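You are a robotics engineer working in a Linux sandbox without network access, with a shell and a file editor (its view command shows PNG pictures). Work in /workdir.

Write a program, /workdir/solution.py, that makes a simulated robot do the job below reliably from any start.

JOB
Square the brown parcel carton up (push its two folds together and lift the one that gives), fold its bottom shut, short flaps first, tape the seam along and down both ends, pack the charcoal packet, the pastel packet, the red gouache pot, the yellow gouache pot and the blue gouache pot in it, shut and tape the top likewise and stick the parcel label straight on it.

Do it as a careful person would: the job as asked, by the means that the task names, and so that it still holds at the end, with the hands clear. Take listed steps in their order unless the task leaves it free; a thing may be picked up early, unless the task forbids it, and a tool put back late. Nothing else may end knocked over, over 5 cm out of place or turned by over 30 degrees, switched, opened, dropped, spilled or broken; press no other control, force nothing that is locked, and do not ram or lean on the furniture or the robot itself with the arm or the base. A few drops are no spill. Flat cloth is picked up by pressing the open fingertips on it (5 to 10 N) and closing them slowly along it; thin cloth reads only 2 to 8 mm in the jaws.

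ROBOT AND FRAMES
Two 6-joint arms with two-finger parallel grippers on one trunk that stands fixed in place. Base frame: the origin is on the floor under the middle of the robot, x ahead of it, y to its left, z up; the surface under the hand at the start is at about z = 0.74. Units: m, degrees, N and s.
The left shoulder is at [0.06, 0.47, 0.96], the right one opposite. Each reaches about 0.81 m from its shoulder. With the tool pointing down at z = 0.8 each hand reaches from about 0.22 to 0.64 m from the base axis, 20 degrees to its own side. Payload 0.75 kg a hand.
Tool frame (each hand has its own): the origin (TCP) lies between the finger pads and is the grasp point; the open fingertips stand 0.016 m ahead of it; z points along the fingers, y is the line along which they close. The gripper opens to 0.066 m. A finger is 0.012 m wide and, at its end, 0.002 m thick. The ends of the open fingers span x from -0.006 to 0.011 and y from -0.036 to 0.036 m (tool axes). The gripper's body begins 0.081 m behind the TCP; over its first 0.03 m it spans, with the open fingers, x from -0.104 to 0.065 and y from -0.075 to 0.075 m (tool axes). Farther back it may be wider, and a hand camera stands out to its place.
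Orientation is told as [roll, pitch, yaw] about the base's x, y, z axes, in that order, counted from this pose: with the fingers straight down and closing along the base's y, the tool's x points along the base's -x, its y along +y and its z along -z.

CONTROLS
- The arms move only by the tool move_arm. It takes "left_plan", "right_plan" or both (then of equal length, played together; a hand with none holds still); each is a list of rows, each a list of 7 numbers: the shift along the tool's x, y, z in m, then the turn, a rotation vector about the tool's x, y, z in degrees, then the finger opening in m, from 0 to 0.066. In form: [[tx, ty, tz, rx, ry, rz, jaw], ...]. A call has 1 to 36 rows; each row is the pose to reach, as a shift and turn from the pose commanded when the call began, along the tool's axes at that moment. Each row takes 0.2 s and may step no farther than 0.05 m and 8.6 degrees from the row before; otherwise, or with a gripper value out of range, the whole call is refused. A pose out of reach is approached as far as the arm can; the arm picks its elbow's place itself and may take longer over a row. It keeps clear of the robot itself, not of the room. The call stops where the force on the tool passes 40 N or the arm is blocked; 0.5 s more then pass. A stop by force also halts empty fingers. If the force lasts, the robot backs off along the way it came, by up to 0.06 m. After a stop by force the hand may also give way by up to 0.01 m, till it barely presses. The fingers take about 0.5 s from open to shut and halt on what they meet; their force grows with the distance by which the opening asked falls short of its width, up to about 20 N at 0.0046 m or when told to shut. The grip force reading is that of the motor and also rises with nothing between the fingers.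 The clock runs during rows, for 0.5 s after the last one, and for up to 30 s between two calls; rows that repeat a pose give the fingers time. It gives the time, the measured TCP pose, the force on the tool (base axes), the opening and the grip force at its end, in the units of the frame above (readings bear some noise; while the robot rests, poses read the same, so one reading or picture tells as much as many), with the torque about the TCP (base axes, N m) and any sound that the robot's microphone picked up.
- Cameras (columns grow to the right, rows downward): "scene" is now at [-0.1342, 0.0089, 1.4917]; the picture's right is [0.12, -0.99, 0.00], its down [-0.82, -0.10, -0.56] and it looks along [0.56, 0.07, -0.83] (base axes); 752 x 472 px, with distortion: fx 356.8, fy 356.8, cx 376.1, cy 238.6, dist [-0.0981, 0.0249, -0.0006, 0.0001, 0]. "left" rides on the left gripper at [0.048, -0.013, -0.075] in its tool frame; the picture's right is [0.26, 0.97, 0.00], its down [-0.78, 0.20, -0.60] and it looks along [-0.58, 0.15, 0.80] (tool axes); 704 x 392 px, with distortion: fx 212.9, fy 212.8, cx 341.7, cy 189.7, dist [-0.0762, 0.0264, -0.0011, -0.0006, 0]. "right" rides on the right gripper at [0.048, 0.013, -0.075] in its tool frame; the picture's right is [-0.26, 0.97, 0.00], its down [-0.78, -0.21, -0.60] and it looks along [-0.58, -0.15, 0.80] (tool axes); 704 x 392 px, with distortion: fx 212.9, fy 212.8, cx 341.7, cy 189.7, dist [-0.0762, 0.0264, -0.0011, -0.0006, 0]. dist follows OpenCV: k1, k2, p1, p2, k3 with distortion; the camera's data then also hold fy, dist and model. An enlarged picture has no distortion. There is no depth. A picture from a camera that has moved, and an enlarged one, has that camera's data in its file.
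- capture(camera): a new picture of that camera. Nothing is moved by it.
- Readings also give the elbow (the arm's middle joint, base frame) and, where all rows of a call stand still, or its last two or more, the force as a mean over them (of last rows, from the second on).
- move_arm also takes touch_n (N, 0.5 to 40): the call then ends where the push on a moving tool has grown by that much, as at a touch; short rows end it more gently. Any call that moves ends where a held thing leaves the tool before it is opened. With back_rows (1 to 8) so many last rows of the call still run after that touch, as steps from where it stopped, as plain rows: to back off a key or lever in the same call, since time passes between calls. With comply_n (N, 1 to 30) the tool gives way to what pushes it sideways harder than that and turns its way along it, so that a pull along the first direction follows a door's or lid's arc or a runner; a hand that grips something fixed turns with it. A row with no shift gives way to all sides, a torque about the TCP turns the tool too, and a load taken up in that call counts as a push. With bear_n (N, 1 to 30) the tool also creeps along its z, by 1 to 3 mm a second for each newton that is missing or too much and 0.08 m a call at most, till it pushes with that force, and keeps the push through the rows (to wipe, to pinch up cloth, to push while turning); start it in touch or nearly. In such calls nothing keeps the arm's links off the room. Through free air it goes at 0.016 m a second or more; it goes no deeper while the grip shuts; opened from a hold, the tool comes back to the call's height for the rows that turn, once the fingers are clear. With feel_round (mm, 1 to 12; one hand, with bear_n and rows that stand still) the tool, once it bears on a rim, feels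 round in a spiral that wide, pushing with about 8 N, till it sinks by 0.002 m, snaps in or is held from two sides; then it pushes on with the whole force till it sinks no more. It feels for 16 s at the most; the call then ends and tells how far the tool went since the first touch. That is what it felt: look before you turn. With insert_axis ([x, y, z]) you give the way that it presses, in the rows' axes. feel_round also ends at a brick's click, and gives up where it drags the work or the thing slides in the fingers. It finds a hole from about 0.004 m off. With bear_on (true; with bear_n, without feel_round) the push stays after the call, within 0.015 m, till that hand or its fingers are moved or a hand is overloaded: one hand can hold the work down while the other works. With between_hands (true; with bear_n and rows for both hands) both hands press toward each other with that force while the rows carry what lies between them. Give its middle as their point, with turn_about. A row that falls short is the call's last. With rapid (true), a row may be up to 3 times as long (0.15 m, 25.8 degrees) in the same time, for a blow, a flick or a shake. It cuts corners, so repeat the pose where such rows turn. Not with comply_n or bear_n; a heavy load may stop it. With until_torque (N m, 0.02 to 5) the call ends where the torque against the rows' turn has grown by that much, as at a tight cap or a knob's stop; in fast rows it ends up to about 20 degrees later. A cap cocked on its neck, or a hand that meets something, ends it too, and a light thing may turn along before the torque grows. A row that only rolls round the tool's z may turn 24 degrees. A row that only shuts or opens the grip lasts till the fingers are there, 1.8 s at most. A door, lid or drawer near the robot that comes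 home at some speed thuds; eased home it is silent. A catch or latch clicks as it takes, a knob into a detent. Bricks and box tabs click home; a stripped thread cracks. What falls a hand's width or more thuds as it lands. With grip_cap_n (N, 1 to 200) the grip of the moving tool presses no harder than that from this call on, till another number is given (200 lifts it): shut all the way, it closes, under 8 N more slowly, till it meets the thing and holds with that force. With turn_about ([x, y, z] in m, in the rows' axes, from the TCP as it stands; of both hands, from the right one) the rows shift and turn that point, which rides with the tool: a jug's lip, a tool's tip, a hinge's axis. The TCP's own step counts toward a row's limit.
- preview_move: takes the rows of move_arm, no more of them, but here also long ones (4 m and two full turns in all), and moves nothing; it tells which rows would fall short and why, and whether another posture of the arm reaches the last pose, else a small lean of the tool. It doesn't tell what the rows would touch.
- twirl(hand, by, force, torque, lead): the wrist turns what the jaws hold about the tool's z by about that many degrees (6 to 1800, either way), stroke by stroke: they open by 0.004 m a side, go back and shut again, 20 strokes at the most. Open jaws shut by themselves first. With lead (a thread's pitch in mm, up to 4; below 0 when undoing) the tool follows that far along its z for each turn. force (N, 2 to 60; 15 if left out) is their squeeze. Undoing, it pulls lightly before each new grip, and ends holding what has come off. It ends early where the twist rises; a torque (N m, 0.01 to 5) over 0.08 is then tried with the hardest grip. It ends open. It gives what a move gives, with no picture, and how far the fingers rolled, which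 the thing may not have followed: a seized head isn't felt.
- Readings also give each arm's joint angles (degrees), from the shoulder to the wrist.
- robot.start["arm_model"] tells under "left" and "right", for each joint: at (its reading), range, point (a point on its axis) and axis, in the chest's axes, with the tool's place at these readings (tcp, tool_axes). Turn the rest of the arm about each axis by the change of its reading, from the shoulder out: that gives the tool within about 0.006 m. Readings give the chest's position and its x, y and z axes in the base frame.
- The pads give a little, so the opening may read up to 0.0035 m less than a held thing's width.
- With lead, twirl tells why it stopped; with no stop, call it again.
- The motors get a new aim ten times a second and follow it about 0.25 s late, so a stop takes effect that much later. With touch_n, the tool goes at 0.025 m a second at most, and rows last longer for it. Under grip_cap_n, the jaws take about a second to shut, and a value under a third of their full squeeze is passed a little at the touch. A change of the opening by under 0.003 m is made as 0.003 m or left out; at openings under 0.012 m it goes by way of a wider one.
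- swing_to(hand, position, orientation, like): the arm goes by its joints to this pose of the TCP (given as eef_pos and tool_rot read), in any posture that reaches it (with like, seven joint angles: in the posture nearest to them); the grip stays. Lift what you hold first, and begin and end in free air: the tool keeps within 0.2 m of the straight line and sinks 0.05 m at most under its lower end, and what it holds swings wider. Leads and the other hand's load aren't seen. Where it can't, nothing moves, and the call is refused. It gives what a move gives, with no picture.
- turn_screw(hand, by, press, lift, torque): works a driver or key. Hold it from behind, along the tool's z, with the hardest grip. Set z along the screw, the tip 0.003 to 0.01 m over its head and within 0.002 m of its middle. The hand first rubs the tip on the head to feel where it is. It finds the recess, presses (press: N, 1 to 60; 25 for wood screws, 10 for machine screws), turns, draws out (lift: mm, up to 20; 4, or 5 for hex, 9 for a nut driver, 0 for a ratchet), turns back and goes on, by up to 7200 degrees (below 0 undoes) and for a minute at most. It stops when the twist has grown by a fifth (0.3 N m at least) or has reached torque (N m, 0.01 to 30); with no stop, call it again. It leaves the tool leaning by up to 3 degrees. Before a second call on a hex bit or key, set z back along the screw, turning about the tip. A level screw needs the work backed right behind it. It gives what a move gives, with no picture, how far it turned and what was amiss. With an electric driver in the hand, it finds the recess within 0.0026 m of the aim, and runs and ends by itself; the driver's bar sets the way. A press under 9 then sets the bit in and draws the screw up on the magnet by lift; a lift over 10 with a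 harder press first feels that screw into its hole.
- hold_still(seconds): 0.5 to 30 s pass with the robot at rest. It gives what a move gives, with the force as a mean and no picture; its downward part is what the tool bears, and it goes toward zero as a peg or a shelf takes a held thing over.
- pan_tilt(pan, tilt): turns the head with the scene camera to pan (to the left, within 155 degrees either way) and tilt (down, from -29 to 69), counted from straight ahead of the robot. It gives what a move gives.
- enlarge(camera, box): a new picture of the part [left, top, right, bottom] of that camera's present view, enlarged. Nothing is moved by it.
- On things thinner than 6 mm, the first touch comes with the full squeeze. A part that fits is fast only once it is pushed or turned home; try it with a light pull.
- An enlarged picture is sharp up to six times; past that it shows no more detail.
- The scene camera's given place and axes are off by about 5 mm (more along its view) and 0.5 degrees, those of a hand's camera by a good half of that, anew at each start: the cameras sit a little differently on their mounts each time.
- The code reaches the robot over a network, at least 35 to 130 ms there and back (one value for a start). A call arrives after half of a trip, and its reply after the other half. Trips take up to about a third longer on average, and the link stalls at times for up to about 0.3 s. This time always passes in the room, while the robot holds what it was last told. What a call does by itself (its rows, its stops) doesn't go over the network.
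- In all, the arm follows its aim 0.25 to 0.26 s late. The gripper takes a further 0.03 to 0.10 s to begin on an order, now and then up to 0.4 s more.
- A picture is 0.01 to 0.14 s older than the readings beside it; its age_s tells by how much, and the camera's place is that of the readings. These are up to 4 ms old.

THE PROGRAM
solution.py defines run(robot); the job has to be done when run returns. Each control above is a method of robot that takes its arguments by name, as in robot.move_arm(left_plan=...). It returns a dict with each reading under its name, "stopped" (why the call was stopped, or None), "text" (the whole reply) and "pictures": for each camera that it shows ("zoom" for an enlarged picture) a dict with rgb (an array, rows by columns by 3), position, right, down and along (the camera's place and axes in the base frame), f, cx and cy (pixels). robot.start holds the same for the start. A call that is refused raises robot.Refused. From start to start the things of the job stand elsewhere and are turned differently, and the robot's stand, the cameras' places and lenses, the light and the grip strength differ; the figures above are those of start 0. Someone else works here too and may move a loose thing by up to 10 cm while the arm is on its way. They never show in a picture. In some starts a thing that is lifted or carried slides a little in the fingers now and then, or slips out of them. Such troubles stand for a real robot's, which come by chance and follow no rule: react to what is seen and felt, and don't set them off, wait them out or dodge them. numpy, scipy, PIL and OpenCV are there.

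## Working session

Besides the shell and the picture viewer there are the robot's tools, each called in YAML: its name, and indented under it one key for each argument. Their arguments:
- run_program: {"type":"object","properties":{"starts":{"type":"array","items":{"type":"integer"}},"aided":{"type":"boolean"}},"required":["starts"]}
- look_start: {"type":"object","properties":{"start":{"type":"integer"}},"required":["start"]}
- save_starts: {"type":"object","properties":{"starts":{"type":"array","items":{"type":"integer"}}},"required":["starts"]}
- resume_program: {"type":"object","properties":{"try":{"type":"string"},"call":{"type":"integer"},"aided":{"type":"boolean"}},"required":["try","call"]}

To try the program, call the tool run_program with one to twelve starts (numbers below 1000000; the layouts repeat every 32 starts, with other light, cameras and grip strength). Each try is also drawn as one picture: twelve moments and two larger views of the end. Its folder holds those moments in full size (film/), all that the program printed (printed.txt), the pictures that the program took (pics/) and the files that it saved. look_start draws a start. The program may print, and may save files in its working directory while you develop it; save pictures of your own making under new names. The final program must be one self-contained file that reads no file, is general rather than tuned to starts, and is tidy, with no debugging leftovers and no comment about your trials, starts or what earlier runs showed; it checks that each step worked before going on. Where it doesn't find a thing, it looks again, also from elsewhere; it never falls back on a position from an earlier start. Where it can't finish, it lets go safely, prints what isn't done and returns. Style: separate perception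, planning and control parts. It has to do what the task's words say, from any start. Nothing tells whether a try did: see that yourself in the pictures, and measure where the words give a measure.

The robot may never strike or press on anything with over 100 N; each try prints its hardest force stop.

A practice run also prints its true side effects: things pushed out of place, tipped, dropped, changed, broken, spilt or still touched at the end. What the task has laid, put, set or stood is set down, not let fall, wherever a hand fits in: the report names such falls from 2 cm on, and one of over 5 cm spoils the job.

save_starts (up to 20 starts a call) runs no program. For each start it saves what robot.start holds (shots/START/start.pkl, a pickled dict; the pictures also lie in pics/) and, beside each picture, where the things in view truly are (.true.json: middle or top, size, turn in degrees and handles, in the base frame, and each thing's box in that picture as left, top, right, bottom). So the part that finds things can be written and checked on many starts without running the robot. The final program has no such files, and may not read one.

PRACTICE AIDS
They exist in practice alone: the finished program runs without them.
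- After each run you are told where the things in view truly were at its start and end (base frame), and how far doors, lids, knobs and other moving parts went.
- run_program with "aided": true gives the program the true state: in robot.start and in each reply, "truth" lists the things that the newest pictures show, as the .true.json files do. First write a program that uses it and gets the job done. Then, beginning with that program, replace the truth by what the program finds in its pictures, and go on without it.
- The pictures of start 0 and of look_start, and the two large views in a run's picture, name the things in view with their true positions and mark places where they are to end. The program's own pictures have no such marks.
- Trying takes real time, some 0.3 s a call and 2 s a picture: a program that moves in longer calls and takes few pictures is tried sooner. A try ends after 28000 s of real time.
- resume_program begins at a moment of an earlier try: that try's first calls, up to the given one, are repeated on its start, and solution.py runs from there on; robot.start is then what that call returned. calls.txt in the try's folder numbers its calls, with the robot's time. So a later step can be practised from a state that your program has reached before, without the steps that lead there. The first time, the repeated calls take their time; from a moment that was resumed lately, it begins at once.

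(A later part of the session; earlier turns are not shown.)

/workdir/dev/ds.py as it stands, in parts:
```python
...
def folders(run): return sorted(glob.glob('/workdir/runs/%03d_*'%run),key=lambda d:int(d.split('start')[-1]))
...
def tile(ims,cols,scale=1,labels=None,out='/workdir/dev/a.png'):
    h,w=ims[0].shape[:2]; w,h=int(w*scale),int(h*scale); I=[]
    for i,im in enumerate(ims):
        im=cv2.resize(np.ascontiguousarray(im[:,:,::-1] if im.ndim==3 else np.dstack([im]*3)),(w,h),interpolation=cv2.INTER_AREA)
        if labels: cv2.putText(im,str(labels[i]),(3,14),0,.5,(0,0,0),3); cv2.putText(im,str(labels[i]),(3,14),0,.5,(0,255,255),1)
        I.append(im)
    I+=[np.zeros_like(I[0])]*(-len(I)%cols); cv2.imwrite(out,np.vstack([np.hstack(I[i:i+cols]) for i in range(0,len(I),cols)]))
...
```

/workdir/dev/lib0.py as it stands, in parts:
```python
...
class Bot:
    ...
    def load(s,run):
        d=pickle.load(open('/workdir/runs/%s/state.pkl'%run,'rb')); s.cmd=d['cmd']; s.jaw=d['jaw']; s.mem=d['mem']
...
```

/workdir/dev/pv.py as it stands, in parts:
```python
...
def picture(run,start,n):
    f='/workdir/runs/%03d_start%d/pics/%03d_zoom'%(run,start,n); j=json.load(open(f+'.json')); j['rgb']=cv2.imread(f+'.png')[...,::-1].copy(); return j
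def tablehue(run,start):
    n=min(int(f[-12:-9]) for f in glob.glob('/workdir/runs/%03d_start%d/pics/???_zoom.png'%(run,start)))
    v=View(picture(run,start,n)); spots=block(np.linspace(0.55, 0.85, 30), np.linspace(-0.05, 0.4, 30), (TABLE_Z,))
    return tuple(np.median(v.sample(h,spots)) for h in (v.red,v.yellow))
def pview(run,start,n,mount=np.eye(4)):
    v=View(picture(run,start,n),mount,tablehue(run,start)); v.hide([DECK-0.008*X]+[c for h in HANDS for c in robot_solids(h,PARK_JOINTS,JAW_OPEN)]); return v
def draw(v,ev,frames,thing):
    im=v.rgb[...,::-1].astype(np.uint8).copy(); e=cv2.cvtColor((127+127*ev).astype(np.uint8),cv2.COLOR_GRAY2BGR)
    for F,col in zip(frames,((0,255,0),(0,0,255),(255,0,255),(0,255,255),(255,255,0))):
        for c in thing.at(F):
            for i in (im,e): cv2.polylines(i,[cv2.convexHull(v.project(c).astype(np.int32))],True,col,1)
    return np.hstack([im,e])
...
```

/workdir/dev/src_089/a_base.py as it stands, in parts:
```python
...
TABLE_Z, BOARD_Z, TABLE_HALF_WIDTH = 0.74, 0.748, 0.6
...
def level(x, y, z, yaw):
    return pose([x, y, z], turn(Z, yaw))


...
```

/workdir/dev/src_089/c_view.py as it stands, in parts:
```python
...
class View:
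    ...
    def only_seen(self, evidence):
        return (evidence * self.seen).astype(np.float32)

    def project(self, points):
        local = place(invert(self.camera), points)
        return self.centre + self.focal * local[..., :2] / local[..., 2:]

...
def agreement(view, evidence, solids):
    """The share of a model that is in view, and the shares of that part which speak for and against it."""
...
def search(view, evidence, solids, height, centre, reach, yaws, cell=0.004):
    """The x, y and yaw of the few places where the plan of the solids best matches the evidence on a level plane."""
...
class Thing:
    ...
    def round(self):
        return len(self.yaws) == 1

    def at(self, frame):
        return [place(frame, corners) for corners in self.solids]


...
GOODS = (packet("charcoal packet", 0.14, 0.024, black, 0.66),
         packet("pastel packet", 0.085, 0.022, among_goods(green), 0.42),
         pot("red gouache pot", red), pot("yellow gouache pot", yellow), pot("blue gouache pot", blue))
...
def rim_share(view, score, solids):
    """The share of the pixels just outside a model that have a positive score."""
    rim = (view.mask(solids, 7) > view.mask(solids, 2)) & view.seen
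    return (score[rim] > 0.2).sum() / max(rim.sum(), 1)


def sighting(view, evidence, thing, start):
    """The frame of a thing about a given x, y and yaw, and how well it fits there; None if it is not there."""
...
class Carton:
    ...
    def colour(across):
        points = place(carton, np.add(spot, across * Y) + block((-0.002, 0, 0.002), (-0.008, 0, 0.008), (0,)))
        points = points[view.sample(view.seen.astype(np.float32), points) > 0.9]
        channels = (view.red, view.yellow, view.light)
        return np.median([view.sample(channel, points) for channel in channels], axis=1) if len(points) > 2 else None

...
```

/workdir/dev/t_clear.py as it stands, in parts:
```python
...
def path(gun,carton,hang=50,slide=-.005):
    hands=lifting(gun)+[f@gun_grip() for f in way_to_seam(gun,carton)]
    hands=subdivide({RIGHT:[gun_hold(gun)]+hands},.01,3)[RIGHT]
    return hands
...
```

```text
truly, parts that move: brown parcel carton back wall turns from 90 (shut) to 0 (open) degrees: 178 at the start, 45 to 178 on the way, 91.1 at the end; brown parcel carton back top flap turns from 90 (shut) to 0 (open) degrees: 0 at the start, -57.5 to 90.3 on the way, 90 at the end; brown parcel carton back bottom flap turns from 90 (shut) to 0 (open) degrees: 0 at the start, 0 to 90.4 on the way, 90 at the end; brown parcel carton left wall turns from 90 (shut) to 0 (open) degrees: 2 at the start, 2 to 135 on the way, 88.9 at the end; brown parcel carton front top flap turns from 90 (shut) to 0 (open) degrees: 0 at the start, -58.1 to 90.3 on the way, 90.2 at the end; brown parcel carton front bottom flap turns from 90 (shut) to 0 (open) degrees: 0 at the start, 0 to 90.4 on the way, 90 at the end; brown parcel carton left top flap turns from 90 (shut) to 0 (open) degrees: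 0 at the start, -8.2 to 141.5 on the way, 90 at the end; brown parcel carton left bottom flap turns from 90 (shut) to 0 (open) degrees: 0 at the start, -8.6 to 156.5 on the way, 89.7 at the end
The parcel is packed, taped and labelled.

start 114: the program ran to its end; ended at 1323 s after 635 calls; force stops 1, the hardest at 46 N; side effects: none; picture: runs/089_start114/film.png
truly, at the start (base frame, m): brown parcel carton middle [0.325, 0.094, 0.742], turned -79.0 degrees; charcoal packet middle [0.241, 0.369, 0.76], turned 81.0 degrees; brown parcel carton inside top [0.281, 0.086, 0.828], turned -79.0 degrees; pastel packet middle [0.325, 0.356, 0.759], turned 81.0 degrees; red gouache pot middle [0.495, 0.375, 0.774], turned 81.0 degrees; yellow gouache pot middle [0.481, 0.286, 0.774], turned 81.0 degrees; blue gouache pot middle [0.414, 0.342, 0.774], turned 81.0 degrees; parcel label middle [0.439, -0.48, 0.815], turned -73.0 degrees; brown parcel carton back wall middle [0.356, -0.073, 0.752], turned to 178.0 degrees (shut 90.0, open 0.0); brown parcel carton back top flap middle [0.449, -0.056, 0.752], turned to 0.0 degrees (shut 90.0, open 0.0); brown parcel carton back bottom flap middle [0.264, -0.091, 0.752], turned to 0.0 degrees (shut 90.0, open 0.0); parcel goods board middle [0.365, 0.35, 0.744], turned 81.0 degrees; brown parcel carton left wall middle [0.318, 0.128, 0.749], turned to 2.0 degrees (shut 90.0, open 0.0); brown parcel carton front top flap middle [0.417, 0.111, 0.742], turned to 0.0 degrees (shut 90.0, open 0.0); brown parcel carton front bottom flap middle [0.233, 0.076, 0.742], turned to 0.0 degrees (shut 90.0, open 0.0); brown parcel carton left top flap middle [0.407, 0.145, 0.749], turned to 0.0 degrees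 (shut 90.0, open 0.0)
truly, at the end (base frame, m): brown parcel carton middle [0.439, 0.014, 0.792], turned -104.0 degrees; charcoal packet middle [0.368, 0.088, 0.759], turned -11.0 degrees; brown parcel carton inside top [0.355, 0.035, 0.748], turned -104.0 degrees; pastel packet middle [0.342, -0.013, 0.758], turned -13.0 degrees; red gouache pot middle [0.407, 0.018, 0.77], turned 62.0 degrees; yellow gouache pot middle [0.481, 0.287, 0.774], turned 81.0 degrees; blue gouache pot middle [0.414, 0.343, 0.774], turned 81.0 degrees; parcel label middle [0.439, -0.48, 0.815], turned -73.0 degrees; label feeder middle [0.464, -0.473, 0.777], turned -73.0 degrees; red tape gun middle [0.349, -0.306, 0.769], turned 0.0 degrees; small canvas middle [0.63, 0.72, 0.869], turned -3.0 degrees; parcel goods board middle [0.365, 0.351, 0.744], turned 81.0 degrees; brown parcel carton right top flap middle [0.325, -0.088, 0.882], turned to -1.3 degrees (shut 90.0, open 0.0); brown parcel carton left top flap middle [0.383, 0.149, 0.882], turned to 0.7 degrees (shut 90.0, open 0.0)
truly, parts that move: brown parcel carton back wall turns from 90 (shut) to 0 (open) degrees: 178 at the start, 45 to 178 on the way, 92.3 at the end; brown parcel carton back top flap turns from 90 (shut) to 0 (open) degrees: 0 at the start, -57.3 to 4.4 on the way, -26.7 at the end; brown parcel carton back bottom flap turns from 90 (shut) to 0 (open) degrees: 0 at the start, -0.1 to 90.4 on the way, 90.1 at the end; brown parcel carton left wall turns from 90 (shut) to 0 (open) degrees: 2 at the start, 2 to 135 on the way, 87.7 at the end; brown parcel carton front top flap turns from 90 (shut) to 0 (open) degrees: 0 at the start, -57.6 to 1.4 on the way, -26.7 at the end; brown parcel carton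 front bottom flap turns from 90 (shut) to 0 (open) degrees: 0 at the start, 0 to 90.4 on the way, 90.1 at the end; brown parcel carton left top flap turns from 90 (shut) to 0 (open) degrees: 0 at the start, -9.1 to 5.3 on the way, 0.7 at the end; brown parcel carton left bottom flap turns from 90 (shut) to 0 (open) degrees: 0 at the start, -9.5 to 158.2 on the way, 89.9 at the end
Stopped because the yellow gouache pot is not to be seen. Not done: packing the yellow gouache pot, packing the blue gouache pot, shutting and taping the top, putting the tape gun back, sticking the label on, pressing the label down.

start 101: the program ran to its end; ended at 1584 s after 781 calls; force stops 0; side effects: none; picture: runs/089_start101/film.png
truly, at the start (base frame, m): charcoal packet middle [0.528, 0.525, 0.76], turned -59.0 degrees; brown parcel carton inside top [0.344, 0.167, 0.828], turned -107.0 degrees; pastel packet middle [0.456, 0.481, 0.759], turned -59.0 degrees; red gouache pot middle [0.338, 0.357, 0.774], turned -59.0 degrees; yellow gouache pot middle [0.291, 0.434, 0.774], turned -59.0 degrees; blue gouache pot middle [0.379, 0.434, 0.774], turned -59.0 degrees; parcel label middle [0.418, -0.401, 0.815], turned -92.0 degrees; brown parcel carton back bottom flap middle [0.248, 0.018, 0.752], turned to 0.0 degrees (shut 90.0, open 0.0); brown parcel carton back wall middle [0.338, -0.009, 0.752], turned to 178.0 degrees (shut 90.0, open 0.0); brown parcel carton front bottom flap middle [0.297, 0.181, 0.742], turned to 0.0 degrees (shut 90.0, open 0.0); brown parcel carton back top flap middle [0.428, -0.036, 0.752], turned to 0.0 degrees (shut 90.0, open 0.0); brown parcel carton left bottom flap middle [0.311, 0.213, 0.749], turned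 to 0.0 degrees (shut 90.0, open 0.0); brown parcel carton left wall middle [0.397, 0.187, 0.749], turned to 2.0 degrees (shut 90.0, open 0.0); brown parcel carton front top flap middle [0.477, 0.127, 0.742], turned to 0.0 degrees (shut 90.0, open 0.0); brown parcel carton left top flap middle [0.483, 0.161, 0.749], turned to 0.0 degrees (shut 90.0, open 0.0); parcel goods board middle [0.421, 0.46, 0.744], turned -59.0 degrees
truly, at the end (base frame, m): brown parcel carton middle [0.429, -0.001, 0.792], turned -105.0 degrees; charcoal packet middle [0.359, 0.072, 0.759], turned -14.0 degrees; brown parcel carton inside top [0.345, 0.022, 0.748], turned -105.0 degrees; pastel packet middle [0.336, -0.032, 0.758], turned -16.0 degrees; red gouache pot middle [0.398, 0.003, 0.769], turned -74.0 degrees; yellow gouache pot middle [0.296, 0.033, 0.77], turned -74.0 degrees; blue gouache pot middle [0.346, 0.019, 0.769], turned -74.0 degrees; parcel label middle [0.386, 0.003, 0.845], turned -14.0 degrees; parcel goods board middle [0.421, 0.46, 0.744], turned -59.0 degrees; brown parcel carton left top flap middle [0.366, 0.096, 0.839], turned to 90.0 degrees (shut 90.0, open 0.0); brown parcel carton left wall middle [0.377, 0.138, 0.792], turned to 89.0 degrees (shut 90.0, open 0.0); brown parcel carton right top flap middle [0.323, -0.055, 0.839], turned to 90.0 degrees (shut 90.0, open 0.0); red tape gun middle [0.415, -0.251, 0.769], turned 0.0 degrees; brown parcel carton right wall middle [0.312, -0.097, 0.792], turned to 89.0 degrees (shut 90.0, open 0.0); label feeder middle [0.445, -0.401, 0.777], turned -92.0 degrees; brown parcel carton back top flap middle [0.302, 0.031, 0.843], turned to 89.9 degrees (shut 90.0, open 0.0)
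truly, parts that move: brown parcel carton back bottom flap turns from 90 (shut) to 0 (open) degrees: 0 at the start, 0 to 90.4 on the way, 90 at the end; brown parcel carton back wall turns from 90 (shut) to 0 (open) degrees: 178 at the start, 45 to 178 on the way, 91 at the end; brown parcel carton front bottom flap turns from 90 (shut) to 0 (open) degrees: 0 at the start, 0 to 90.4 on the way, 90 at the end; brown parcel carton back top flap turns from 90 (shut) to 0 (open) degrees: 0 at the start, -55.7 to 90.3 on the way, 89.9 at the end; brown parcel carton left bottom flap turns from 90 (shut) to 0 (open) degrees: 0 at the start, -8.5 to 154.9 on the way, 89.7 at the end; brown parcel carton left wall turns from 90 (shut) to 0 (open) degrees: 2 at the start, 2 to 135 on the way, 89 at the end; brown parcel carton front top flap turns from 90 (shut) to 0 (open) degrees: 0 at the start, -58.7 to 90.3 on the way, 90.2 at the end; brown parcel carton left top flap turns from 90 (shut) to 0 (open) degrees: 0 at the start, -8.2 to 141.6 on the way, 90 at the end
The parcel is packed, taped and labelled.

start 102: the program ran to its end; ended at 1379 s after 670 calls; force stops 0; side effects: none; picture: runs/089_start102/film.png
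truly, at the start (base frame, m): brown parcel carton middle [0.37, 0.084, 0.742], turned -67.0 degrees; charcoal packet middle [0.494, 0.353, 0.76], turned -87.0 degrees; brown parcel carton inside top [0.329, 0.067, 0.828], turned -67.0 degrees; pastel packet middle [0.409, 0.348, 0.759], turned -87.0 degrees; red gouache pot middle [0.246, 0.295, 0.774], turned -87.0 degrees; yellow gouache pot middle [0.242, 0.385, 0.774], turned -87.0 degrees; blue gouache pot middle [0.319, 0.344, 0.774], turned -87.0 degrees; parcel label middle [0.413, -0.478, 0.815], turned -77.0 degrees; brown parcel carton left bottom flap middle [0.273, 0.081, 0.749], turned to 0.0 degrees (shut 90.0, open 0.0); brown parcel carton front bottom flap middle [0.284, 0.047, 0.742], turned to 0.0 degrees (shut 90.0, open 0.0); brown parcel carton left wall middle [0.356, 0.117, 0.749], turned to 2.0 degrees (shut 90.0, open 0.0); brown parcel carton back bottom flap middle [0.351, -0.109, 0.752], turned to 0.0 degrees (shut 90.0, open 0.0); brown parcel carton back wall middle [0.437, -0.072, 0.752], turned to 178.0 degrees (shut 90.0, open 0.0); brown parcel carton left top flap middle [0.439, 0.152, 0.749], turned to 0.0 degrees (shut 90.0, open 0.0); brown parcel carton front top flap middle [0.456, 0.121, 0.742], turned to 0.0 degrees (shut 90.0, open 0.0); parcel goods board middle [0.369, 0.347, 0.744], turned -87.0 degrees
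truly, at the end (base frame, m): brown parcel carton middle [0.436, -0.008, 0.792], turned -106.0 degrees; charcoal packet middle [0.364, 0.067, 0.759], turned -15.0 degrees; brown parcel carton inside top [0.352, 0.016, 0.748], turned -106.0 degrees; pastel packet middle [0.341, -0.039, 0.758], turned -15.0 degrees; red gouache pot middle [0.406, -0.003, 0.769], turned 29.0 degrees; yellow gouache pot middle [0.301, 0.029, 0.77], turned -102.0 degrees; blue gouache pot middle [0.353, 0.013, 0.769], turned -102.0 degrees; parcel label middle [0.391, 0.0, 0.845], turned -15.0 degrees; parcel goods board middle [0.369, 0.347, 0.744], turned -87.0 degrees; brown parcel carton left top flap middle [0.375, 0.09, 0.839], turned to 90.0 degrees (shut 90.0, open 0.0); red tape gun middle [0.359, -0.286, 0.769], turned -2.0 degrees; brown parcel carton left wall middle [0.386, 0.132, 0.792], turned to 88.9 degrees (shut 90.0, open 0.0); brown parcel carton right top flap middle [0.329, -0.061, 0.839], turned to 90.0 degrees (shut 90.0, open 0.0); brown parcel carton right wall middle [0.318, -0.102, 0.792], turned to 88.9 degrees (shut 90.0, open 0.0); label feeder middle [0.439, -0.472, 0.777], turned -77.0 degrees; brown parcel carton front top flap middle [0.394, 0.004, 0.843], turned to 90.2 degrees (shut 90.0, open 0.0)
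truly, parts that move: brown parcel carton left bottom flap turns from 90 (shut) to 0 (open) degrees: 0 at the start, -8.4 to 154.4 on the way, 89.7 at the end; brown parcel carton front bottom flap turns from 90 (shut) to 0 (open) degrees: 0 at the start, 0 to 90.4 on the way, 90 at the end; brown parcel carton left wall turns from 90 (shut) to 0 (open) degrees: 2 at the start, 2 to 135 on the way, 88.9 at the end; brown parcel carton back bottom flap turns from 90 (shut) to 0 (open) degrees: 0 at the start, 0 to 90.4 on the way, 90 at the end; brown parcel carton back wall turns from 90 (shut) to 0 (open) degrees: 178 at the start, 45 to 178 on the way, 91.1 at the end; brown parcel carton left top flap turns from 90 (shut) to 0 (open) degrees: 0 at the start, -8.4 to 141.6 on the way, 90 at the end; brown parcel carton front top flap turns from 90 (shut) to 0 (open) degrees: 0 at the start, -58.1 to 90.3 on the way, 90.2 at the end; brown parcel carton back top flap turns from 90 (shut) to 0 (open) degrees: 0 at the start, -55.3 to 90.3 on the way, 90.1 at the end
The parcel is packed, taped and labelled.

start 110: the program ran to its end; ended at 1374 s after 667 calls; force stops 0; side effects: none; picture: runs/089_start110/film.png
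truly, at the start (base frame, m): brown parcel carton middle [0.31, 0.098, 0.742], turned -73.0 degrees; charcoal packet middle [0.269, 0.429, 0.76], turned 84.0 degrees; brown parcel carton inside top [0.267, 0.086, 0.828], turned -73.0 degrees; pastel packet middle [0.354, 0.42, 0.759], turned 84.0 degrees; red gouache pot middle [0.523, 0.449, 0.774], turned 84.0 degrees; yellow gouache pot middle [0.514, 0.359, 0.774], turned 84.0 degrees; blue gouache pot middle [0.444, 0.411, 0.774], turned 84.0 degrees; parcel label middle [0.382, -0.469, 0.815], turned -97.0 degrees; brown parcel carton front bottom flap middle [0.22, 0.072, 0.742], turned to 0.0 degrees (shut 90.0, open 0.0); brown parcel carton left wall middle [0.3, 0.132, 0.749], turned to 2.0 degrees (shut 90.0, open 0.0); brown parcel carton left bottom flap middle [0.214, 0.106, 0.749], turned to 0.0 degrees (shut 90.0, open 0.0); brown parcel carton back wall middle [0.359, -0.064, 0.752], turned to 178.0 degrees (shut 90.0, open 0.0); brown parcel carton back bottom flap middle [0.269, -0.091, 0.752], turned to 0.0 degrees (shut 90.0, open 0.0); parcel goods board middle [0.394, 0.416, 0.744], turned 84.0 degrees; brown parcel carton front top flap middle [0.4, 0.125, 0.742], turned to 0.0 degrees (shut 90.0, open 0.0); brown parcel carton left top flap middle [0.386, 0.158, 0.749], turned to 0.0 degrees (shut 90.0, open 0.0)
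truly, at the end (base frame, m): brown parcel carton middle [0.438, -0.001, 0.792], turned -105.0 degrees; charcoal packet middle [0.368, 0.074, 0.759], turned -15.0 degrees; brown parcel carton inside top [0.354, 0.022, 0.748], turned -105.0 degrees; pastel packet middle [0.345, -0.03, 0.758], turned -16.0 degrees; red gouache pot middle [0.405, 0.005, 0.769], turned 50.0 degrees; yellow gouache pot middle [0.304, 0.035, 0.769], turned 53.0 degrees; blue gouache pot middle [0.356, 0.019, 0.769], turned 68.0 degrees; parcel label middle [0.394, 0.007, 0.845], turned -15.0 degrees; parcel goods board middle [0.394, 0.416, 0.744], turned 84.0 degrees; brown parcel carton left top flap middle [0.376, 0.096, 0.839], turned to 90.0 degrees (shut 90.0, open 0.0); brown parcel carton left wall middle [0.386, 0.138, 0.792], turned to 88.9 degrees (shut 90.0, open 0.0); red tape gun middle [0.361, -0.307, 0.769], turned -1.0 degrees; brown parcel carton right top flap middle [0.332, -0.055, 0.839], turned to 90.0 degrees (shut 90.0, open 0.0); brown parcel carton right wall middle [0.321, -0.097, 0.792], turned to 88.9 degrees (shut 90.0, open 0.0); label feeder middle [0.407, -0.472, 0.777], turned -97.0 degrees; brown parcel carton back top flap middle [0.311, 0.031, 0.843], turned to 90.0 degrees (shut 90.0, open 0.0)
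truly, parts that move: brown parcel carton front bottom flap turns from 90 (shut) to 0 (open) degrees: 0 at the start, 0 to 90.4 on the way, 90 at the end; brown parcel carton left wall turns from 90 (shut) to 0 (open) degrees: 2 at the start, 2 to 135 on the way, 88.9 at the end; brown parcel carton left bottom flap turns from 90 (shut) to 0 (open) degrees: 0 at the start, -8.9 to 155.5 on the way, 89.7 at the end; brown parcel carton back wall turns from 90 (shut) to 0 (open) degrees: 178 at the start, 45 to 178 on the way, 91.1 at the end; brown parcel carton back bottom flap turns from 90 (shut) to 0 (open) degrees: 0 at the start, 0 to 90.4 on the way, 90 at the end; brown parcel carton front top flap turns from 90 (shut) to 0 (open) degrees: 0 at the start, -57.7 to 90.3 on the way, 90.2 at the end; brown parcel carton left top flap turns from 90 (shut) to 0 (open) degrees: 0 at the start, -8.9 to 141.5 on the way, 90 at the end; brown parcel carton back top flap turns from 90 (shut) to 0 (open) degrees: 0 at the start, -57.4 to 90.3 on the way, 90 at the end
The parcel is packed, taped and labelled.

start 99: the program ran to its end; ended at 1401 s after 666 calls; force stops 0; side effects: none; picture: runs/089_start99/film.png
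truly, at the start (base frame, m): brown parcel carton middle [0.348, 0.133, 0.742], turned -85.0 degrees; charcoal packet middle [0.249, 0.374, 0.76], turned 102.0 degrees; brown parcel carton inside top [0.304, 0.129, 0.828], turned -85.0 degrees; pastel packet middle [0.332, 0.392, 0.759], turned 102.0 degrees; red gouache pot middle [0.484, 0.471, 0.774], turned 102.0 degrees; yellow gouache pot middle [0.503, 0.383, 0.774], turned 102.0 degrees; blue gouache pot middle [0.42, 0.411, 0.774], turned 102.0 degrees; parcel label middle [0.423, -0.481, 0.815], turned -74.0 degrees; brown parcel carton back bottom flap middle [0.269, -0.045, 0.752], turned to 0.0 degrees (shut 90.0, open 0.0); brown parcel carton back wall middle [0.363, -0.037, 0.752], turned to 178.0 degrees (shut 90.0, open 0.0); parcel goods board middle [0.371, 0.4, 0.744], turned 102.0 degrees; brown parcel carton front bottom flap middle [0.254, 0.124, 0.742], turned to 0.0 degrees (shut 90.0, open 0.0); brown parcel carton back top flap middle [0.456, -0.028, 0.752], turned to 0.0 degrees (shut 90.0, open 0.0); brown parcel carton left bottom flap middle [0.255, 0.16, 0.749], turned to 0.0 degrees (shut 90.0, open 0.0); brown parcel carton left wall middle [0.345, 0.168, 0.749], turned to 2.0 degrees (shut 90.0, open 0.0); brown parcel carton front top flap middle [0.441, 0.141, 0.742], turned to 0.0 degrees (shut 90.0, open 0.0)
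truly, at the end (base frame, m): brown parcel carton middle [0.434, -0.001, 0.792], turned -105.0 degrees; charcoal packet middle [0.365, 0.073, 0.759], turned 165.0 degrees; brown parcel carton inside top [0.35, 0.022, 0.748], turned -105.0 degrees; pastel packet middle [0.345, -0.03, 0.758], turned 164.0 degrees; red gouache pot middle [0.405, 0.006, 0.769], turned 91.0 degrees; yellow gouache pot middle [0.303, 0.034, 0.77], turned 89.0 degrees; blue gouache pot middle [0.354, 0.019, 0.769], turned 88.0 degrees; parcel label middle [0.387, 0.001, 0.845], turned -16.0 degrees; parcel goods board middle [0.371, 0.4, 0.744], turned 102.0 degrees; red tape gun middle [0.353, -0.303, 0.769], turned 6.0 degrees; brown parcel carton left top flap middle [0.371, 0.097, 0.839], turned to 89.9 degrees (shut 90.0, open 0.0); brown parcel carton left wall middle [0.382, 0.138, 0.792], turned to 88.9 degrees (shut 90.0, open 0.0); brown parcel carton right top flap middle [0.328, -0.055, 0.839], turned to 89.9 degrees (shut 90.0, open 0.0); brown parcel carton right wall middle [0.317, -0.097, 0.792], turned to 88.9 degrees (shut 90.0, open 0.0); label feeder middle [0.448, -0.474, 0.777], turned -74.0 degrees; brown parcel carton front top flap middle [0.392, 0.011, 0.843], turned to 90.2 degrees (shut 90.0, open 0.0)
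truly, parts that move: brown parcel carton back bottom flap turns from 90 (shut) to 0 (open) degrees: 0 at the start, 0 to 90.4 on the way, 90 at the end; brown parcel carton back wall turns from 90 (shut) to 0 (open) degrees: 178 at the start, 45 to 178 on the way, 91.1 at the end; brown parcel carton front bottom flap turns from 90 (shut) to 0 (open) degrees: 0 at the start, 0 to 90.4 on the way, 90 at the end; brown parcel carton back top flap turns from 90 (shut) to 0 (open) degrees: 0 at the start, -54.9 to 90.3 on the way, 90 at the end; brown parcel carton left bottom flap turns from 90 (shut) to 0 (open) degrees: 0 at the start, -8.6 to 156.8 on the way, 89.7 at the end; brown parcel carton left wall turns from 90 (shut) to 0 (open) degrees: 2 at the start, 2 to 135 on the way, 88.9 at the end; brown parcel carton front top flap turns from 90 (shut) to 0 (open) degrees: 0 at the start, -58.9 to 90.3 on the way, 90.2 at the end; brown parcel carton left top flap turns from 90 (shut) to 0 (open) degrees: 0 at the start, -8.5 to 141.4 on the way, 89.9 at the end
The parcel is packed, taped and labelled.

start 121: the program ran to its end; ended at 1526 s after 757 calls; force stops 0; side effects: none; picture: runs/089_start121/film.png
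truly, at the start (base frame, m): brown parcel carton middle [0.362, 0.155, 0.742], turned -89.0 degrees; charcoal packet middle [0.502, 0.42, 0.76], turned -90.0 degrees; brown parcel carton inside top [0.317, 0.155, 0.828], turned -89.0 degrees; pastel packet middle [0.417, 0.42, 0.759], turned -90.0 degrees; red gouache pot middle [0.251, 0.375, 0.774], turned -90.0 degrees; yellow gouache pot middle [0.252, 0.465, 0.774], turned -90.0 degrees; blue gouache pot middle [0.327, 0.42, 0.774], turned -90.0 degrees; parcel label middle [0.431, -0.416, 0.815], turned -86.0 degrees; brown parcel carton back bottom flap middle [0.27, -0.016, 0.752], turned to 0.0 degrees (shut 90.0, open 0.0); brown parcel carton back wall middle [0.364, -0.015, 0.752], turned to 178.0 degrees (shut 90.0, open 0.0); brown parcel carton front bottom flap middle [0.268, 0.154, 0.742], turned to 0.0 degrees (shut 90.0, open 0.0); brown parcel carton back top flap middle [0.458, -0.014, 0.752], turned to 0.0 degrees (shut 90.0, open 0.0); parcel goods board middle [0.377, 0.42, 0.744], turned -90.0 degrees; brown parcel carton left bottom flap middle [0.272, 0.189, 0.749], turned to 0.0 degrees (shut 90.0, open 0.0); brown parcel carton left wall middle [0.362, 0.19, 0.749], turned to 2.0 degrees (shut 90.0, open 0.0); brown parcel carton front top flap middle [0.456, 0.156, 0.742], turned to 0.0 degrees (shut 90.0, open 0.0)
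truly, at the end (base frame, m): brown parcel carton middle [0.433, 0.003, 0.792], turned -105.0 degrees; charcoal packet middle [0.361, 0.078, 0.759], turned 169.0 degrees; brown parcel carton inside top [0.349, 0.026, 0.748], turned -105.0 degrees; pastel packet middle [0.338, -0.027, 0.758], turned 165.0 degrees; red gouache pot middle [0.4, 0.01, 0.769], turned 5.0 degrees; yellow gouache pot middle [0.303, 0.036, 0.769], turned -105.0 degrees; blue gouache pot middle [0.352, 0.024, 0.769], turned -105.0 degrees; parcel label middle [0.392, 0.009, 0.845], turned -14.0 degrees; parcel goods board middle [0.376, 0.42, 0.744], turned -90.0 degrees; brown parcel carton left top flap middle [0.369, 0.1, 0.839], turned to 90.0 degrees (shut 90.0, open 0.0); brown parcel carton left wall middle [0.38, 0.142, 0.792], turned to 88.9 degrees (shut 90.0, open 0.0); red tape gun middle [0.351, -0.236, 0.769], turned -11.0 degrees; brown parcel carton right top flap middle [0.327, -0.051, 0.839], turned to 90.0 degrees (shut 90.0, open 0.0); brown parcel carton right wall middle [0.317, -0.093, 0.792], turned to 88.9 degrees (shut 90.0, open 0.0); label feeder middle [0.457, -0.414, 0.777], turned -87.0 degrees; brown parcel carton front top flap middle [0.391, 0.015, 0.843], turned to 90.2 degrees (shut 90.0, open 0.0)
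truly, parts that move: brown parcel carton back bottom flap turns from 90 (shut) to 0 (open) degrees: 0 at the start, 0 to 90.4 on the way, 90 at the end; brown parcel carton back wall turns from 90 (shut) to 0 (open) degrees: 178 at the start, 45 to 178 on the way, 91.1 at the end; brown parcel carton front bottom flap turns from 90 (shut) to 0 (open) degrees: 0 at the start, 0 to 90.4 on the way, 90 at the end; brown parcel carton back top flap turns from 90 (shut) to 0 (open) degrees: 0 at the start, -57.1 to 90.3 on the way, 90 at the end; brown parcel carton left bottom flap turns from 90 (shut) to 0 (open) degrees: 0 at the start, -8.8 to 155.5 on the way, 89.7 at the end; brown parcel carton left wall turns from 90 (shut) to 0 (open) degrees: 2 at the start, 2 to 135 on the way, 88.9 at the end; brown parcel carton front top flap turns from 90 (shut) to 0 (open) degrees: 0 at the start, -58.3 to 90.3 on the way, 90.2 at the end; brown parcel carton left top flap turns from 90 (shut) to 0 (open) degrees: 0 at the start, -8.3 to 141.4 on the way, 90 at the end
The parcel is packed, taped and labelled.

start 108: the program ran to its end; ended at 1426 s after 678 calls; force stops 0; side effects: none; picture: runs/089_start108/film.png
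truly, at the start (base frame, m): charcoal packet middle [0.323, 0.472, 0.76], turned 62.0 degrees; brown parcel carton inside top [0.349, 0.124, 0.828], turned -108.0 degrees; pastel packet middle [0.398, 0.432, 0.759], turned 62.0 degrees; red gouache pot middle [0.565, 0.393, 0.774], turned 62.0 degrees; yellow gouache pot middle [0.522, 0.314, 0.774], turned 62.0 degrees; blue gouache pot middle [0.477, 0.389, 0.774], turned 62.0 degrees; parcel label middle [0.467, -0.471, 0.815], turned -90.0 degrees; brown parcel carton back wall middle [0.34, -0.051, 0.752], turned to 178.0 degrees (shut 90.0, open 0.0); brown parcel carton back bottom flap middle [0.251, -0.023, 0.752], turned to 0.0 degrees (shut 90.0, open 0.0); brown parcel carton back top flap middle [0.43, -0.08, 0.752], turned to 0.0 degrees (shut 90.0, open 0.0); parcel goods board middle [0.433, 0.413, 0.744], turned 62.0 degrees; brown parcel carton left wall middle [0.402, 0.144, 0.749], turned to 2.0 degrees (shut 90.0, open 0.0); brown parcel carton front bottom flap middle [0.302, 0.139, 0.742], turned to 0.0 degrees (shut 90.0, open 0.0); brown parcel carton front top flap middle [0.481, 0.082, 0.742], turned to 0.0 degrees (shut 90.0, open 0.0); brown parcel carton left bottom flap middle [0.316, 0.171, 0.749], turned to 0.0 degrees (shut 90.0, open 0.0); brown parcel carton left top flap middle [0.488, 0.117, 0.749], turned to 0.0 degrees (shut 90.0, open 0.0)
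truly, at the end (base frame, m): brown parcel carton middle [0.433, -0.003, 0.792], turned -106.0 degrees; charcoal packet middle [0.364, 0.07, 0.759], turned -16.0 degrees; brown parcel carton inside top [0.35, 0.022, 0.748], turned -106.0 degrees; pastel packet middle [0.339, -0.032, 0.758], turned -17.0 degrees; red gouache pot middle [0.401, 0.002, 0.769], turned 47.0 degrees; yellow gouache pot middle [0.301, 0.035, 0.77], turned 57.0 degrees; blue gouache pot middle [0.348, 0.018, 0.769], turned 45.0 degrees; parcel label middle [0.385, -0.001, 0.845], turned -15.0 degrees; parcel goods board middle [0.433, 0.413, 0.744], turned 62.0 degrees; brown parcel carton left top flap middle [0.372, 0.095, 0.839], turned to 90.0 degrees (shut 90.0, open 0.0); brown parcel carton left wall middle [0.384, 0.137, 0.792], turned to 88.9 degrees (shut 90.0, open 0.0); red tape gun middle [0.378, -0.294, 0.769], turned 9.0 degrees; brown parcel carton right top flap middle [0.326, -0.055, 0.839], turned to 90.0 degrees (shut 90.0, open 0.0); brown parcel carton right wall middle [0.315, -0.097, 0.792], turned to 88.9 degrees (shut 90.0, open 0.0)
truly, parts that move: brown parcel carton back wall turns from 90 (shut) to 0 (open) degrees: 178 at the start, 45 to 178 on the way, 91.1 at the end; brown parcel carton back bottom flap turns from 90 (shut) to 0 (open) degrees: 0 at the start, 0 to 90.3 on the way, 90 at the end; brown parcel carton back top flap turns from 90 (shut) to 0 (open) degrees: 0 at the start, -55.4 to 90.3 on the way, 90 at the end; brown parcel carton left wall turns from 90 (shut) to 0 (open) degrees: 2 at the start, 2 to 135 on the way, 88.9 at the end; brown parcel carton front bottom flap turns from 90 (shut) to 0 (open) degrees: 0 at the start, 0 to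 90.4 on the way, 90 at the end; brown parcel carton front top flap turns from 90 (shut) to 0 (open) degrees: 0 at the start, -57.6 to 90.3 on the way, 90.2 at the end; brown parcel carton left bottom flap turns from 90 (shut) to 0 (open) degrees: 0 at the start, -8.9 to 156.5 on the way, 89.7 at the end; brown parcel carton left top flap turns from 90 (shut) to 0 (open) degrees: 0 at the start, -8.6 to 141.5 on the way, 90 at the end
The parcel is packed, taped and labelled.
```

```bash
cd /workdir; cmp solution.py dev/final_089.py && echo same; ls runs/089_start114/pics | grep png | tail -130 | tr '\n' ' ' | cut -c1-700; echo; grep -n . runs/089_start114/calls.txt | sed -n '385,470p' | awk '{printf "%s %s %s | ", $1,$2,$4}' | cut -c1-2500; cat dev/aims.py
```

```text
same
432_zoom.png 438_zoom.png 444_zoom.png 445_zoom.png 446_zoom.png 447_zoom.png 448_zoom.png 449_zoom.png 450_zoom.png 453_zoom.png 455_zoom.png 461_zoom.png 462_zoom.png 463_zoom.png 464_zoom.png 465_zoom.png 466_zoom.png 467_zoom.png 470_zoom.png 472_zoom.png 477_zoom.png 492_zoom.png 493_zoom.png 494_zoom.png 495_zoom.png 496_zoom.png 499_zoom.png 501_zoom.png 506_zoom.png 519_zoom.png 520_zoom.png 521_zoom.png 522_zoom.png 525_zoom.png 527_zoom.png 536_zoom.png 537_zoom.png 538_zoom.png 539_zoom.png 540_zoom.png 544_zoom.png 546_zoom.png 550_zoom.png 570_zoom.png 571_zoom.png 572_zoom.png 573_zoom.png 575_scene.png 576_zoom.png 578_scene.png 580_scene.png 581_zoom.png 583_scene.png 584_zoo

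385:385 938.3 move_arm | 386:386 943.5 move_arm | 387:387 949.7 move_arm | 388:388 955.9 move_arm | 389:389 956.0 enlarge | 390:390 961.2 move_arm | 391:391 963.3 move_arm | 392:392 965.9 move_arm | 393:393 970.3 move_arm | 394:394 970.5 enlarge | 395:395 971.9 enlarge | 396:396 973.4 enlarge | 397:397 973.8 enlarge | 398:398 974.6 enlarge | 399:399 976.6 enlarge | 400:400 977.2 enlarge | 401:401 979.3 move_arm | 402:402 984.7 move_arm | 403:403 984.8 enlarge | 404:404 987.5 move_arm | 405:405 987.6 enlarge | 406:406 989.0 move_arm | 407:407 989.9 move_arm | 408:408 991.9 move_arm | 409:409 994.7 move_arm | 410:410 995.5 swing_to | 411:411 995.6 enlarge | 412:412 996.9 enlarge | 413:413 997.3 enlarge | 414:414 998.0 enlarge | 415:415 1000.0 enlarge | 416:416 1000.6 enlarge | 417:417 1001.0 enlarge | 418:418 1002.7 move_arm | 419:419 1005.9 move_arm | 420:420 1006.0 enlarge | 421:421 1008.7 move_arm | 422:422 1008.8 enlarge | 423:423 1010.6 move_arm | 424:424 1014.6 move_arm | 425:425 1021.0 move_arm | 426:426 1021.1 enlarge | 427:427 1025.4 move_arm | 428:428 1026.6 move_arm | 429:429 1027.6 move_arm | 430:430 1028.6 move_arm | 431:431 1029.6 move_arm | 432:432 1030.6 move_arm | 433:433 1031.6 move_arm | 434:434 1033.2 move_arm | 435:435 1034.2 move_arm | 436:436 1035.2 move_arm | 437:437 1036.7 move_arm | 438:438 1038.4 move_arm | 439:439 1042.6 move_arm | 440:440 1046.0 move_arm | 441:441 1046.2 enlarge | 442:442 1047.7 enlarge | 443:443 1048.4 enlarge | 444:444 1050.4 enlarge | 445:445 1051.1 enlarge | 446:446 1052.9 move_arm | 447:447 1055.6 move_arm | 448:448 1055.7 enlarge | 449:449 1058.5 move_arm | 450:450 1058.6 enlarge | 451:451 1060.5 move_arm | 452:452 1064.1 move_arm | 453:453 1070.5 move_arm | 454:454 1070.6 enlarge | 455:455 1075.1 move_arm | 456:456 1076.3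 move_arm | 457:457 1077.3 move_arm | 458:458 1078.3 move_arm | 459:459 1079.3 move_arm | 460:460 1080.3 move_arm | 461:461 1081.3 move_arm | 462:462 1082.4 move_arm | 463:463 1083.4 move_arm | 464:464 1085.0 move_arm | 465:465 1089.4 move_arm | 466:466 1092.8 move_arm | 467:467 1092.9 enlarge | 468:468 1094.4 enlarge | 469:469 1096.3 enlarge | 470:470 1097.0 enlarge | 
"""aims.py run start [from to]: where each zoom picture of a run was aimed (on the level of the goods)"""
from pv import *
run,s=map(int,sys.argv[1:3]); a,b=map(int,sys.argv[3:5]) if len(sys.argv)>3 else (0,9999); out=[]
for f in sorted(glob.glob('/workdir/runs/%03d_start%d/pics/*_zoom.json'%(run,s)),key=lambda f:int(f.split('/')[-1].split('_')[0])):
    n=int(f.split('/')[-1].split('_')[0]); j=json.load(open(f))
    if not a<=n<=b: continue
    if j['position'][2]<1.3: out.append('%d:hand'%n); continue
    d=np.array(j['along'])+np.array(j['right'])*(376-j['cx'])/j['f']+np.array(j['down'])*(236-j['cy'])/j['f']; p=np.array(j['position'])+d*(.75-j['position'][2])/d[2]
    t='%d,%d'%(p[0]*100,p[1]*100)
    if out and out[-1].split(':')[1].rstrip('+')==t: out[-1]+='+'
    else: out.append('%d:%s'%(n,t))
print(' '.join(out))
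```

View /workdir/runs/089_start114/film.png

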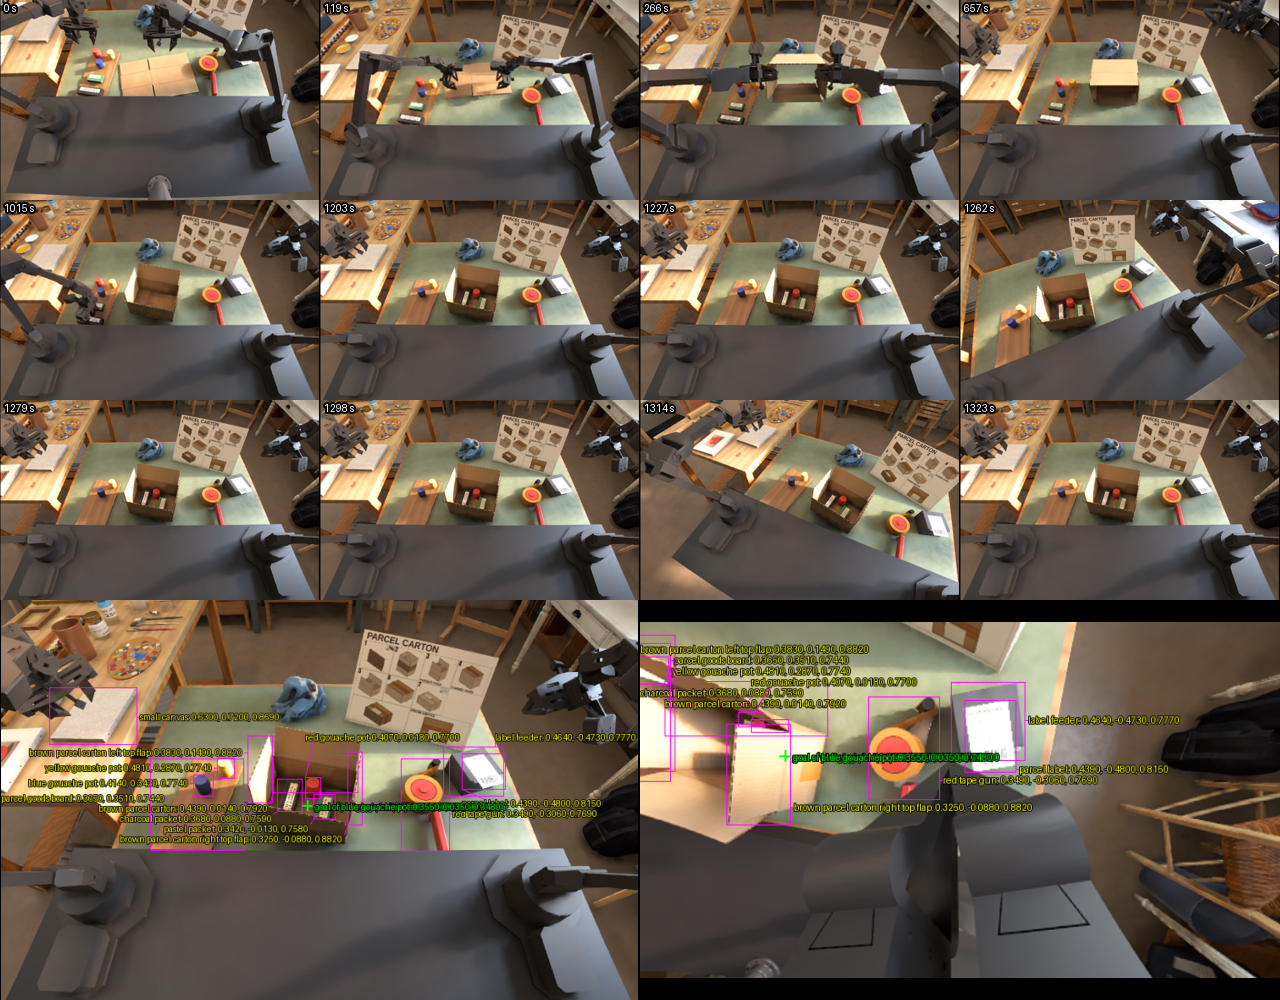

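```bash
cd /workdir/dev; python3 aims.py 89 114 560 600; cat > /tmp/y.py <<'EOF'
import sys; sys.path.insert(0,'/workdir/dev')
from pv import *
t=GOODS[3]; ims=[]
v=pview(89,114,573); ev=v.only_seen(t.colour(v)); F=level(.481,.287,BOARD_Z,0)
print(tablehue(89,114))
for st in search(v,ev,t.solids,t.foot+.036,(.41,.41),.2,t.yaws):
    r=sighting(v,ev,t,st); print(np.round(st,3),r)
print(agreement(v,ev,t.at(F)),rim_share(v,ev,t.at(F)))
im=draw(v,ev,[F],t); c=v.project(F[:3,3]+.03*Z).astype(int); W=v.rgb.shape[1]
crop=lambda o:cv2.resize(im[c[1]-70:c[1]+70,o+c[0]-110:o+c[0]+60],None,fx=3.8,fy=3.8,interpolation=cv2.INTER_NEAREST)
a=np.hstack([crop(0),crop(W)]); cv2.imwrite('a.png',np.vstack([cv2.resize(im,(a.shape[1],a.shape[1]*im.shape[0]//im.shape[1])),a]))
for dy in range(-24,25,8): print(' '.join('%3d,%3d,%3d'%tuple(v.rgb[c[1]+dy,c[0]+dx]) for dx in range(-32,33,8)))
EOF
python3 /tmp/y.py
```

```text
570:38,4 571:41,43+ 573:41,44 576:41,43 581:27,-4 584:38,4 585:41,43++ 588:41,44 591:41,43 596:27,-4 599:38,4 600:41,42
(np.float32(-0.045275457), np.float32(0.21691303))
[0.45  0.278 0.   ] None
[0.294 0.562 0.   ] None
[0.45  0.562 0.   ] None
[0.502 0.566 0.   ] None
(np.float64(1.0), np.float64(0.3207373271889401), np.float64(0.3686635944700461)) 0.0010416666666666667
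168,168,131 167,167,129 170,170,130 171,170,132 177,175,136 177,175,136 175,176,134 177,178,136 183,184,142
179,179,138 175,175,134 181,179,136 225,221,164 242,240,195 192,187,143 187,185,141 189,188,144 190,190,145
240,171,108 235,178,118 247,238,161 254,254,203 254,254,214 250,250,239 186,182,136 188,187,142 195,194,147
248,173,108 254,183,113 223,158, 68 253,251,187 254,254,199 254,254,252 253,180,105 252,175,100 246,200,126
239,165,101 231,160, 98 189,128, 74 158,100, 36 253,226, 93 254,254,233 243,202,159 253,176,100 233,210,146
163,112, 74 167,115, 74 157,106, 68 159, 89, 16 176,112, 12 254,252,153 206,147, 85 253,181,106 176,168,121
154,106, 72 160,110, 73 148,100, 67 128, 84, 54 147, 92, 44 208,136, 71 233,153, 81 251,210,135 195,191,143
```

View /workdir/dev/a.png

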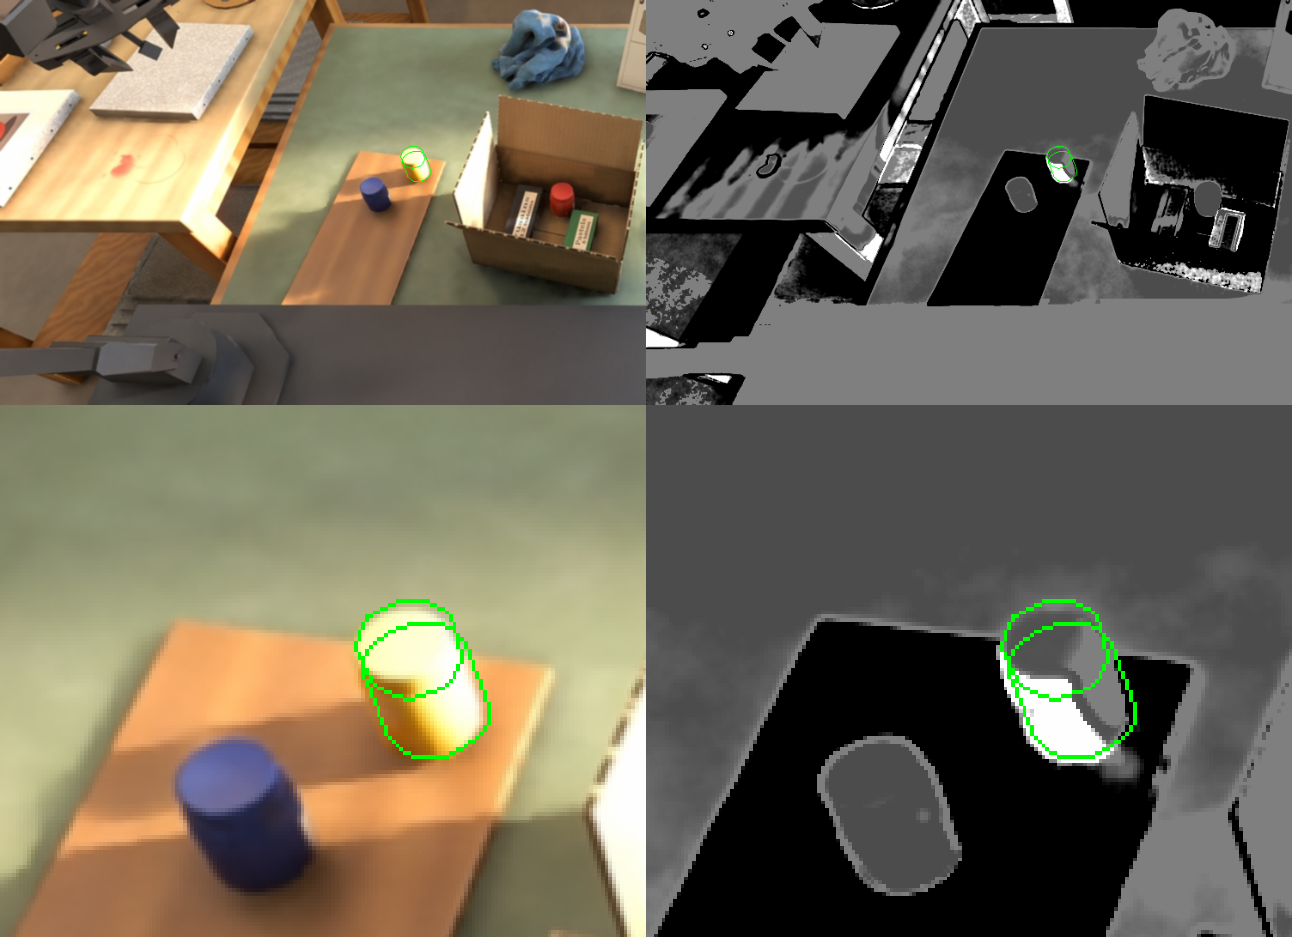

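```bash
cd /workdir/dev; cat > ver.py <<'EOF'
"""ver.py run: per start the tape on the bottom (top view, far wall), on the top (top view, far wall) and the last look"""
from pv import *
run=int(sys.argv[1]); rows=[]; lab=[]
for d in folders(run):
    s=int(d.split('start')[-1])
    if len(sys.argv)>2 and str(s) not in sys.argv[2:]: continue
    N=sorted(int(os.path.basename(f).split('_')[0]) for f in glob.glob(d+'/pics/*_zoom.json')); Jn={n:json.load(open(d+'/pics/%03d_zoom.json'%n)) for n in N}
    hand=[i for i,n in enumerate(N) if Jn[n]['position'][2]<1.3]
    if not hand: continue
    # groups of hand pictures; the bottom ones are taken higher up
    bottom=[i for i in hand if Jn[N[i]]['position'][2]>.985]; top=[i for i in hand if Jn[N[i]]['position'][2]<=.985]
    def pair(g):
        if not g: return [None,None]
        i=g[-1]; j=i
        while j in hand: j-=1
        return [N[j],N[i]]
    for n in pair(bottom)+pair(top)+[N[-1]]:
        im=np.zeros((300,300,3),np.uint8) if n is None else picture(run,s,n)['rgb']; h,w=im.shape[:2]
        rows.append(cv2.resize(im[:,(w-h)//2:(w+h)//2],(260,260),interpolation=cv2.INTER_AREA)); lab.append('%d %s'%(s,n))
tile(rows,5,1,lab)
EOF
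python3 ver.py 89 123 124 125 101 102; cp a.png b.png; python3 ver.py 89 110 99 121 108 114
```

```text
(no output)
```

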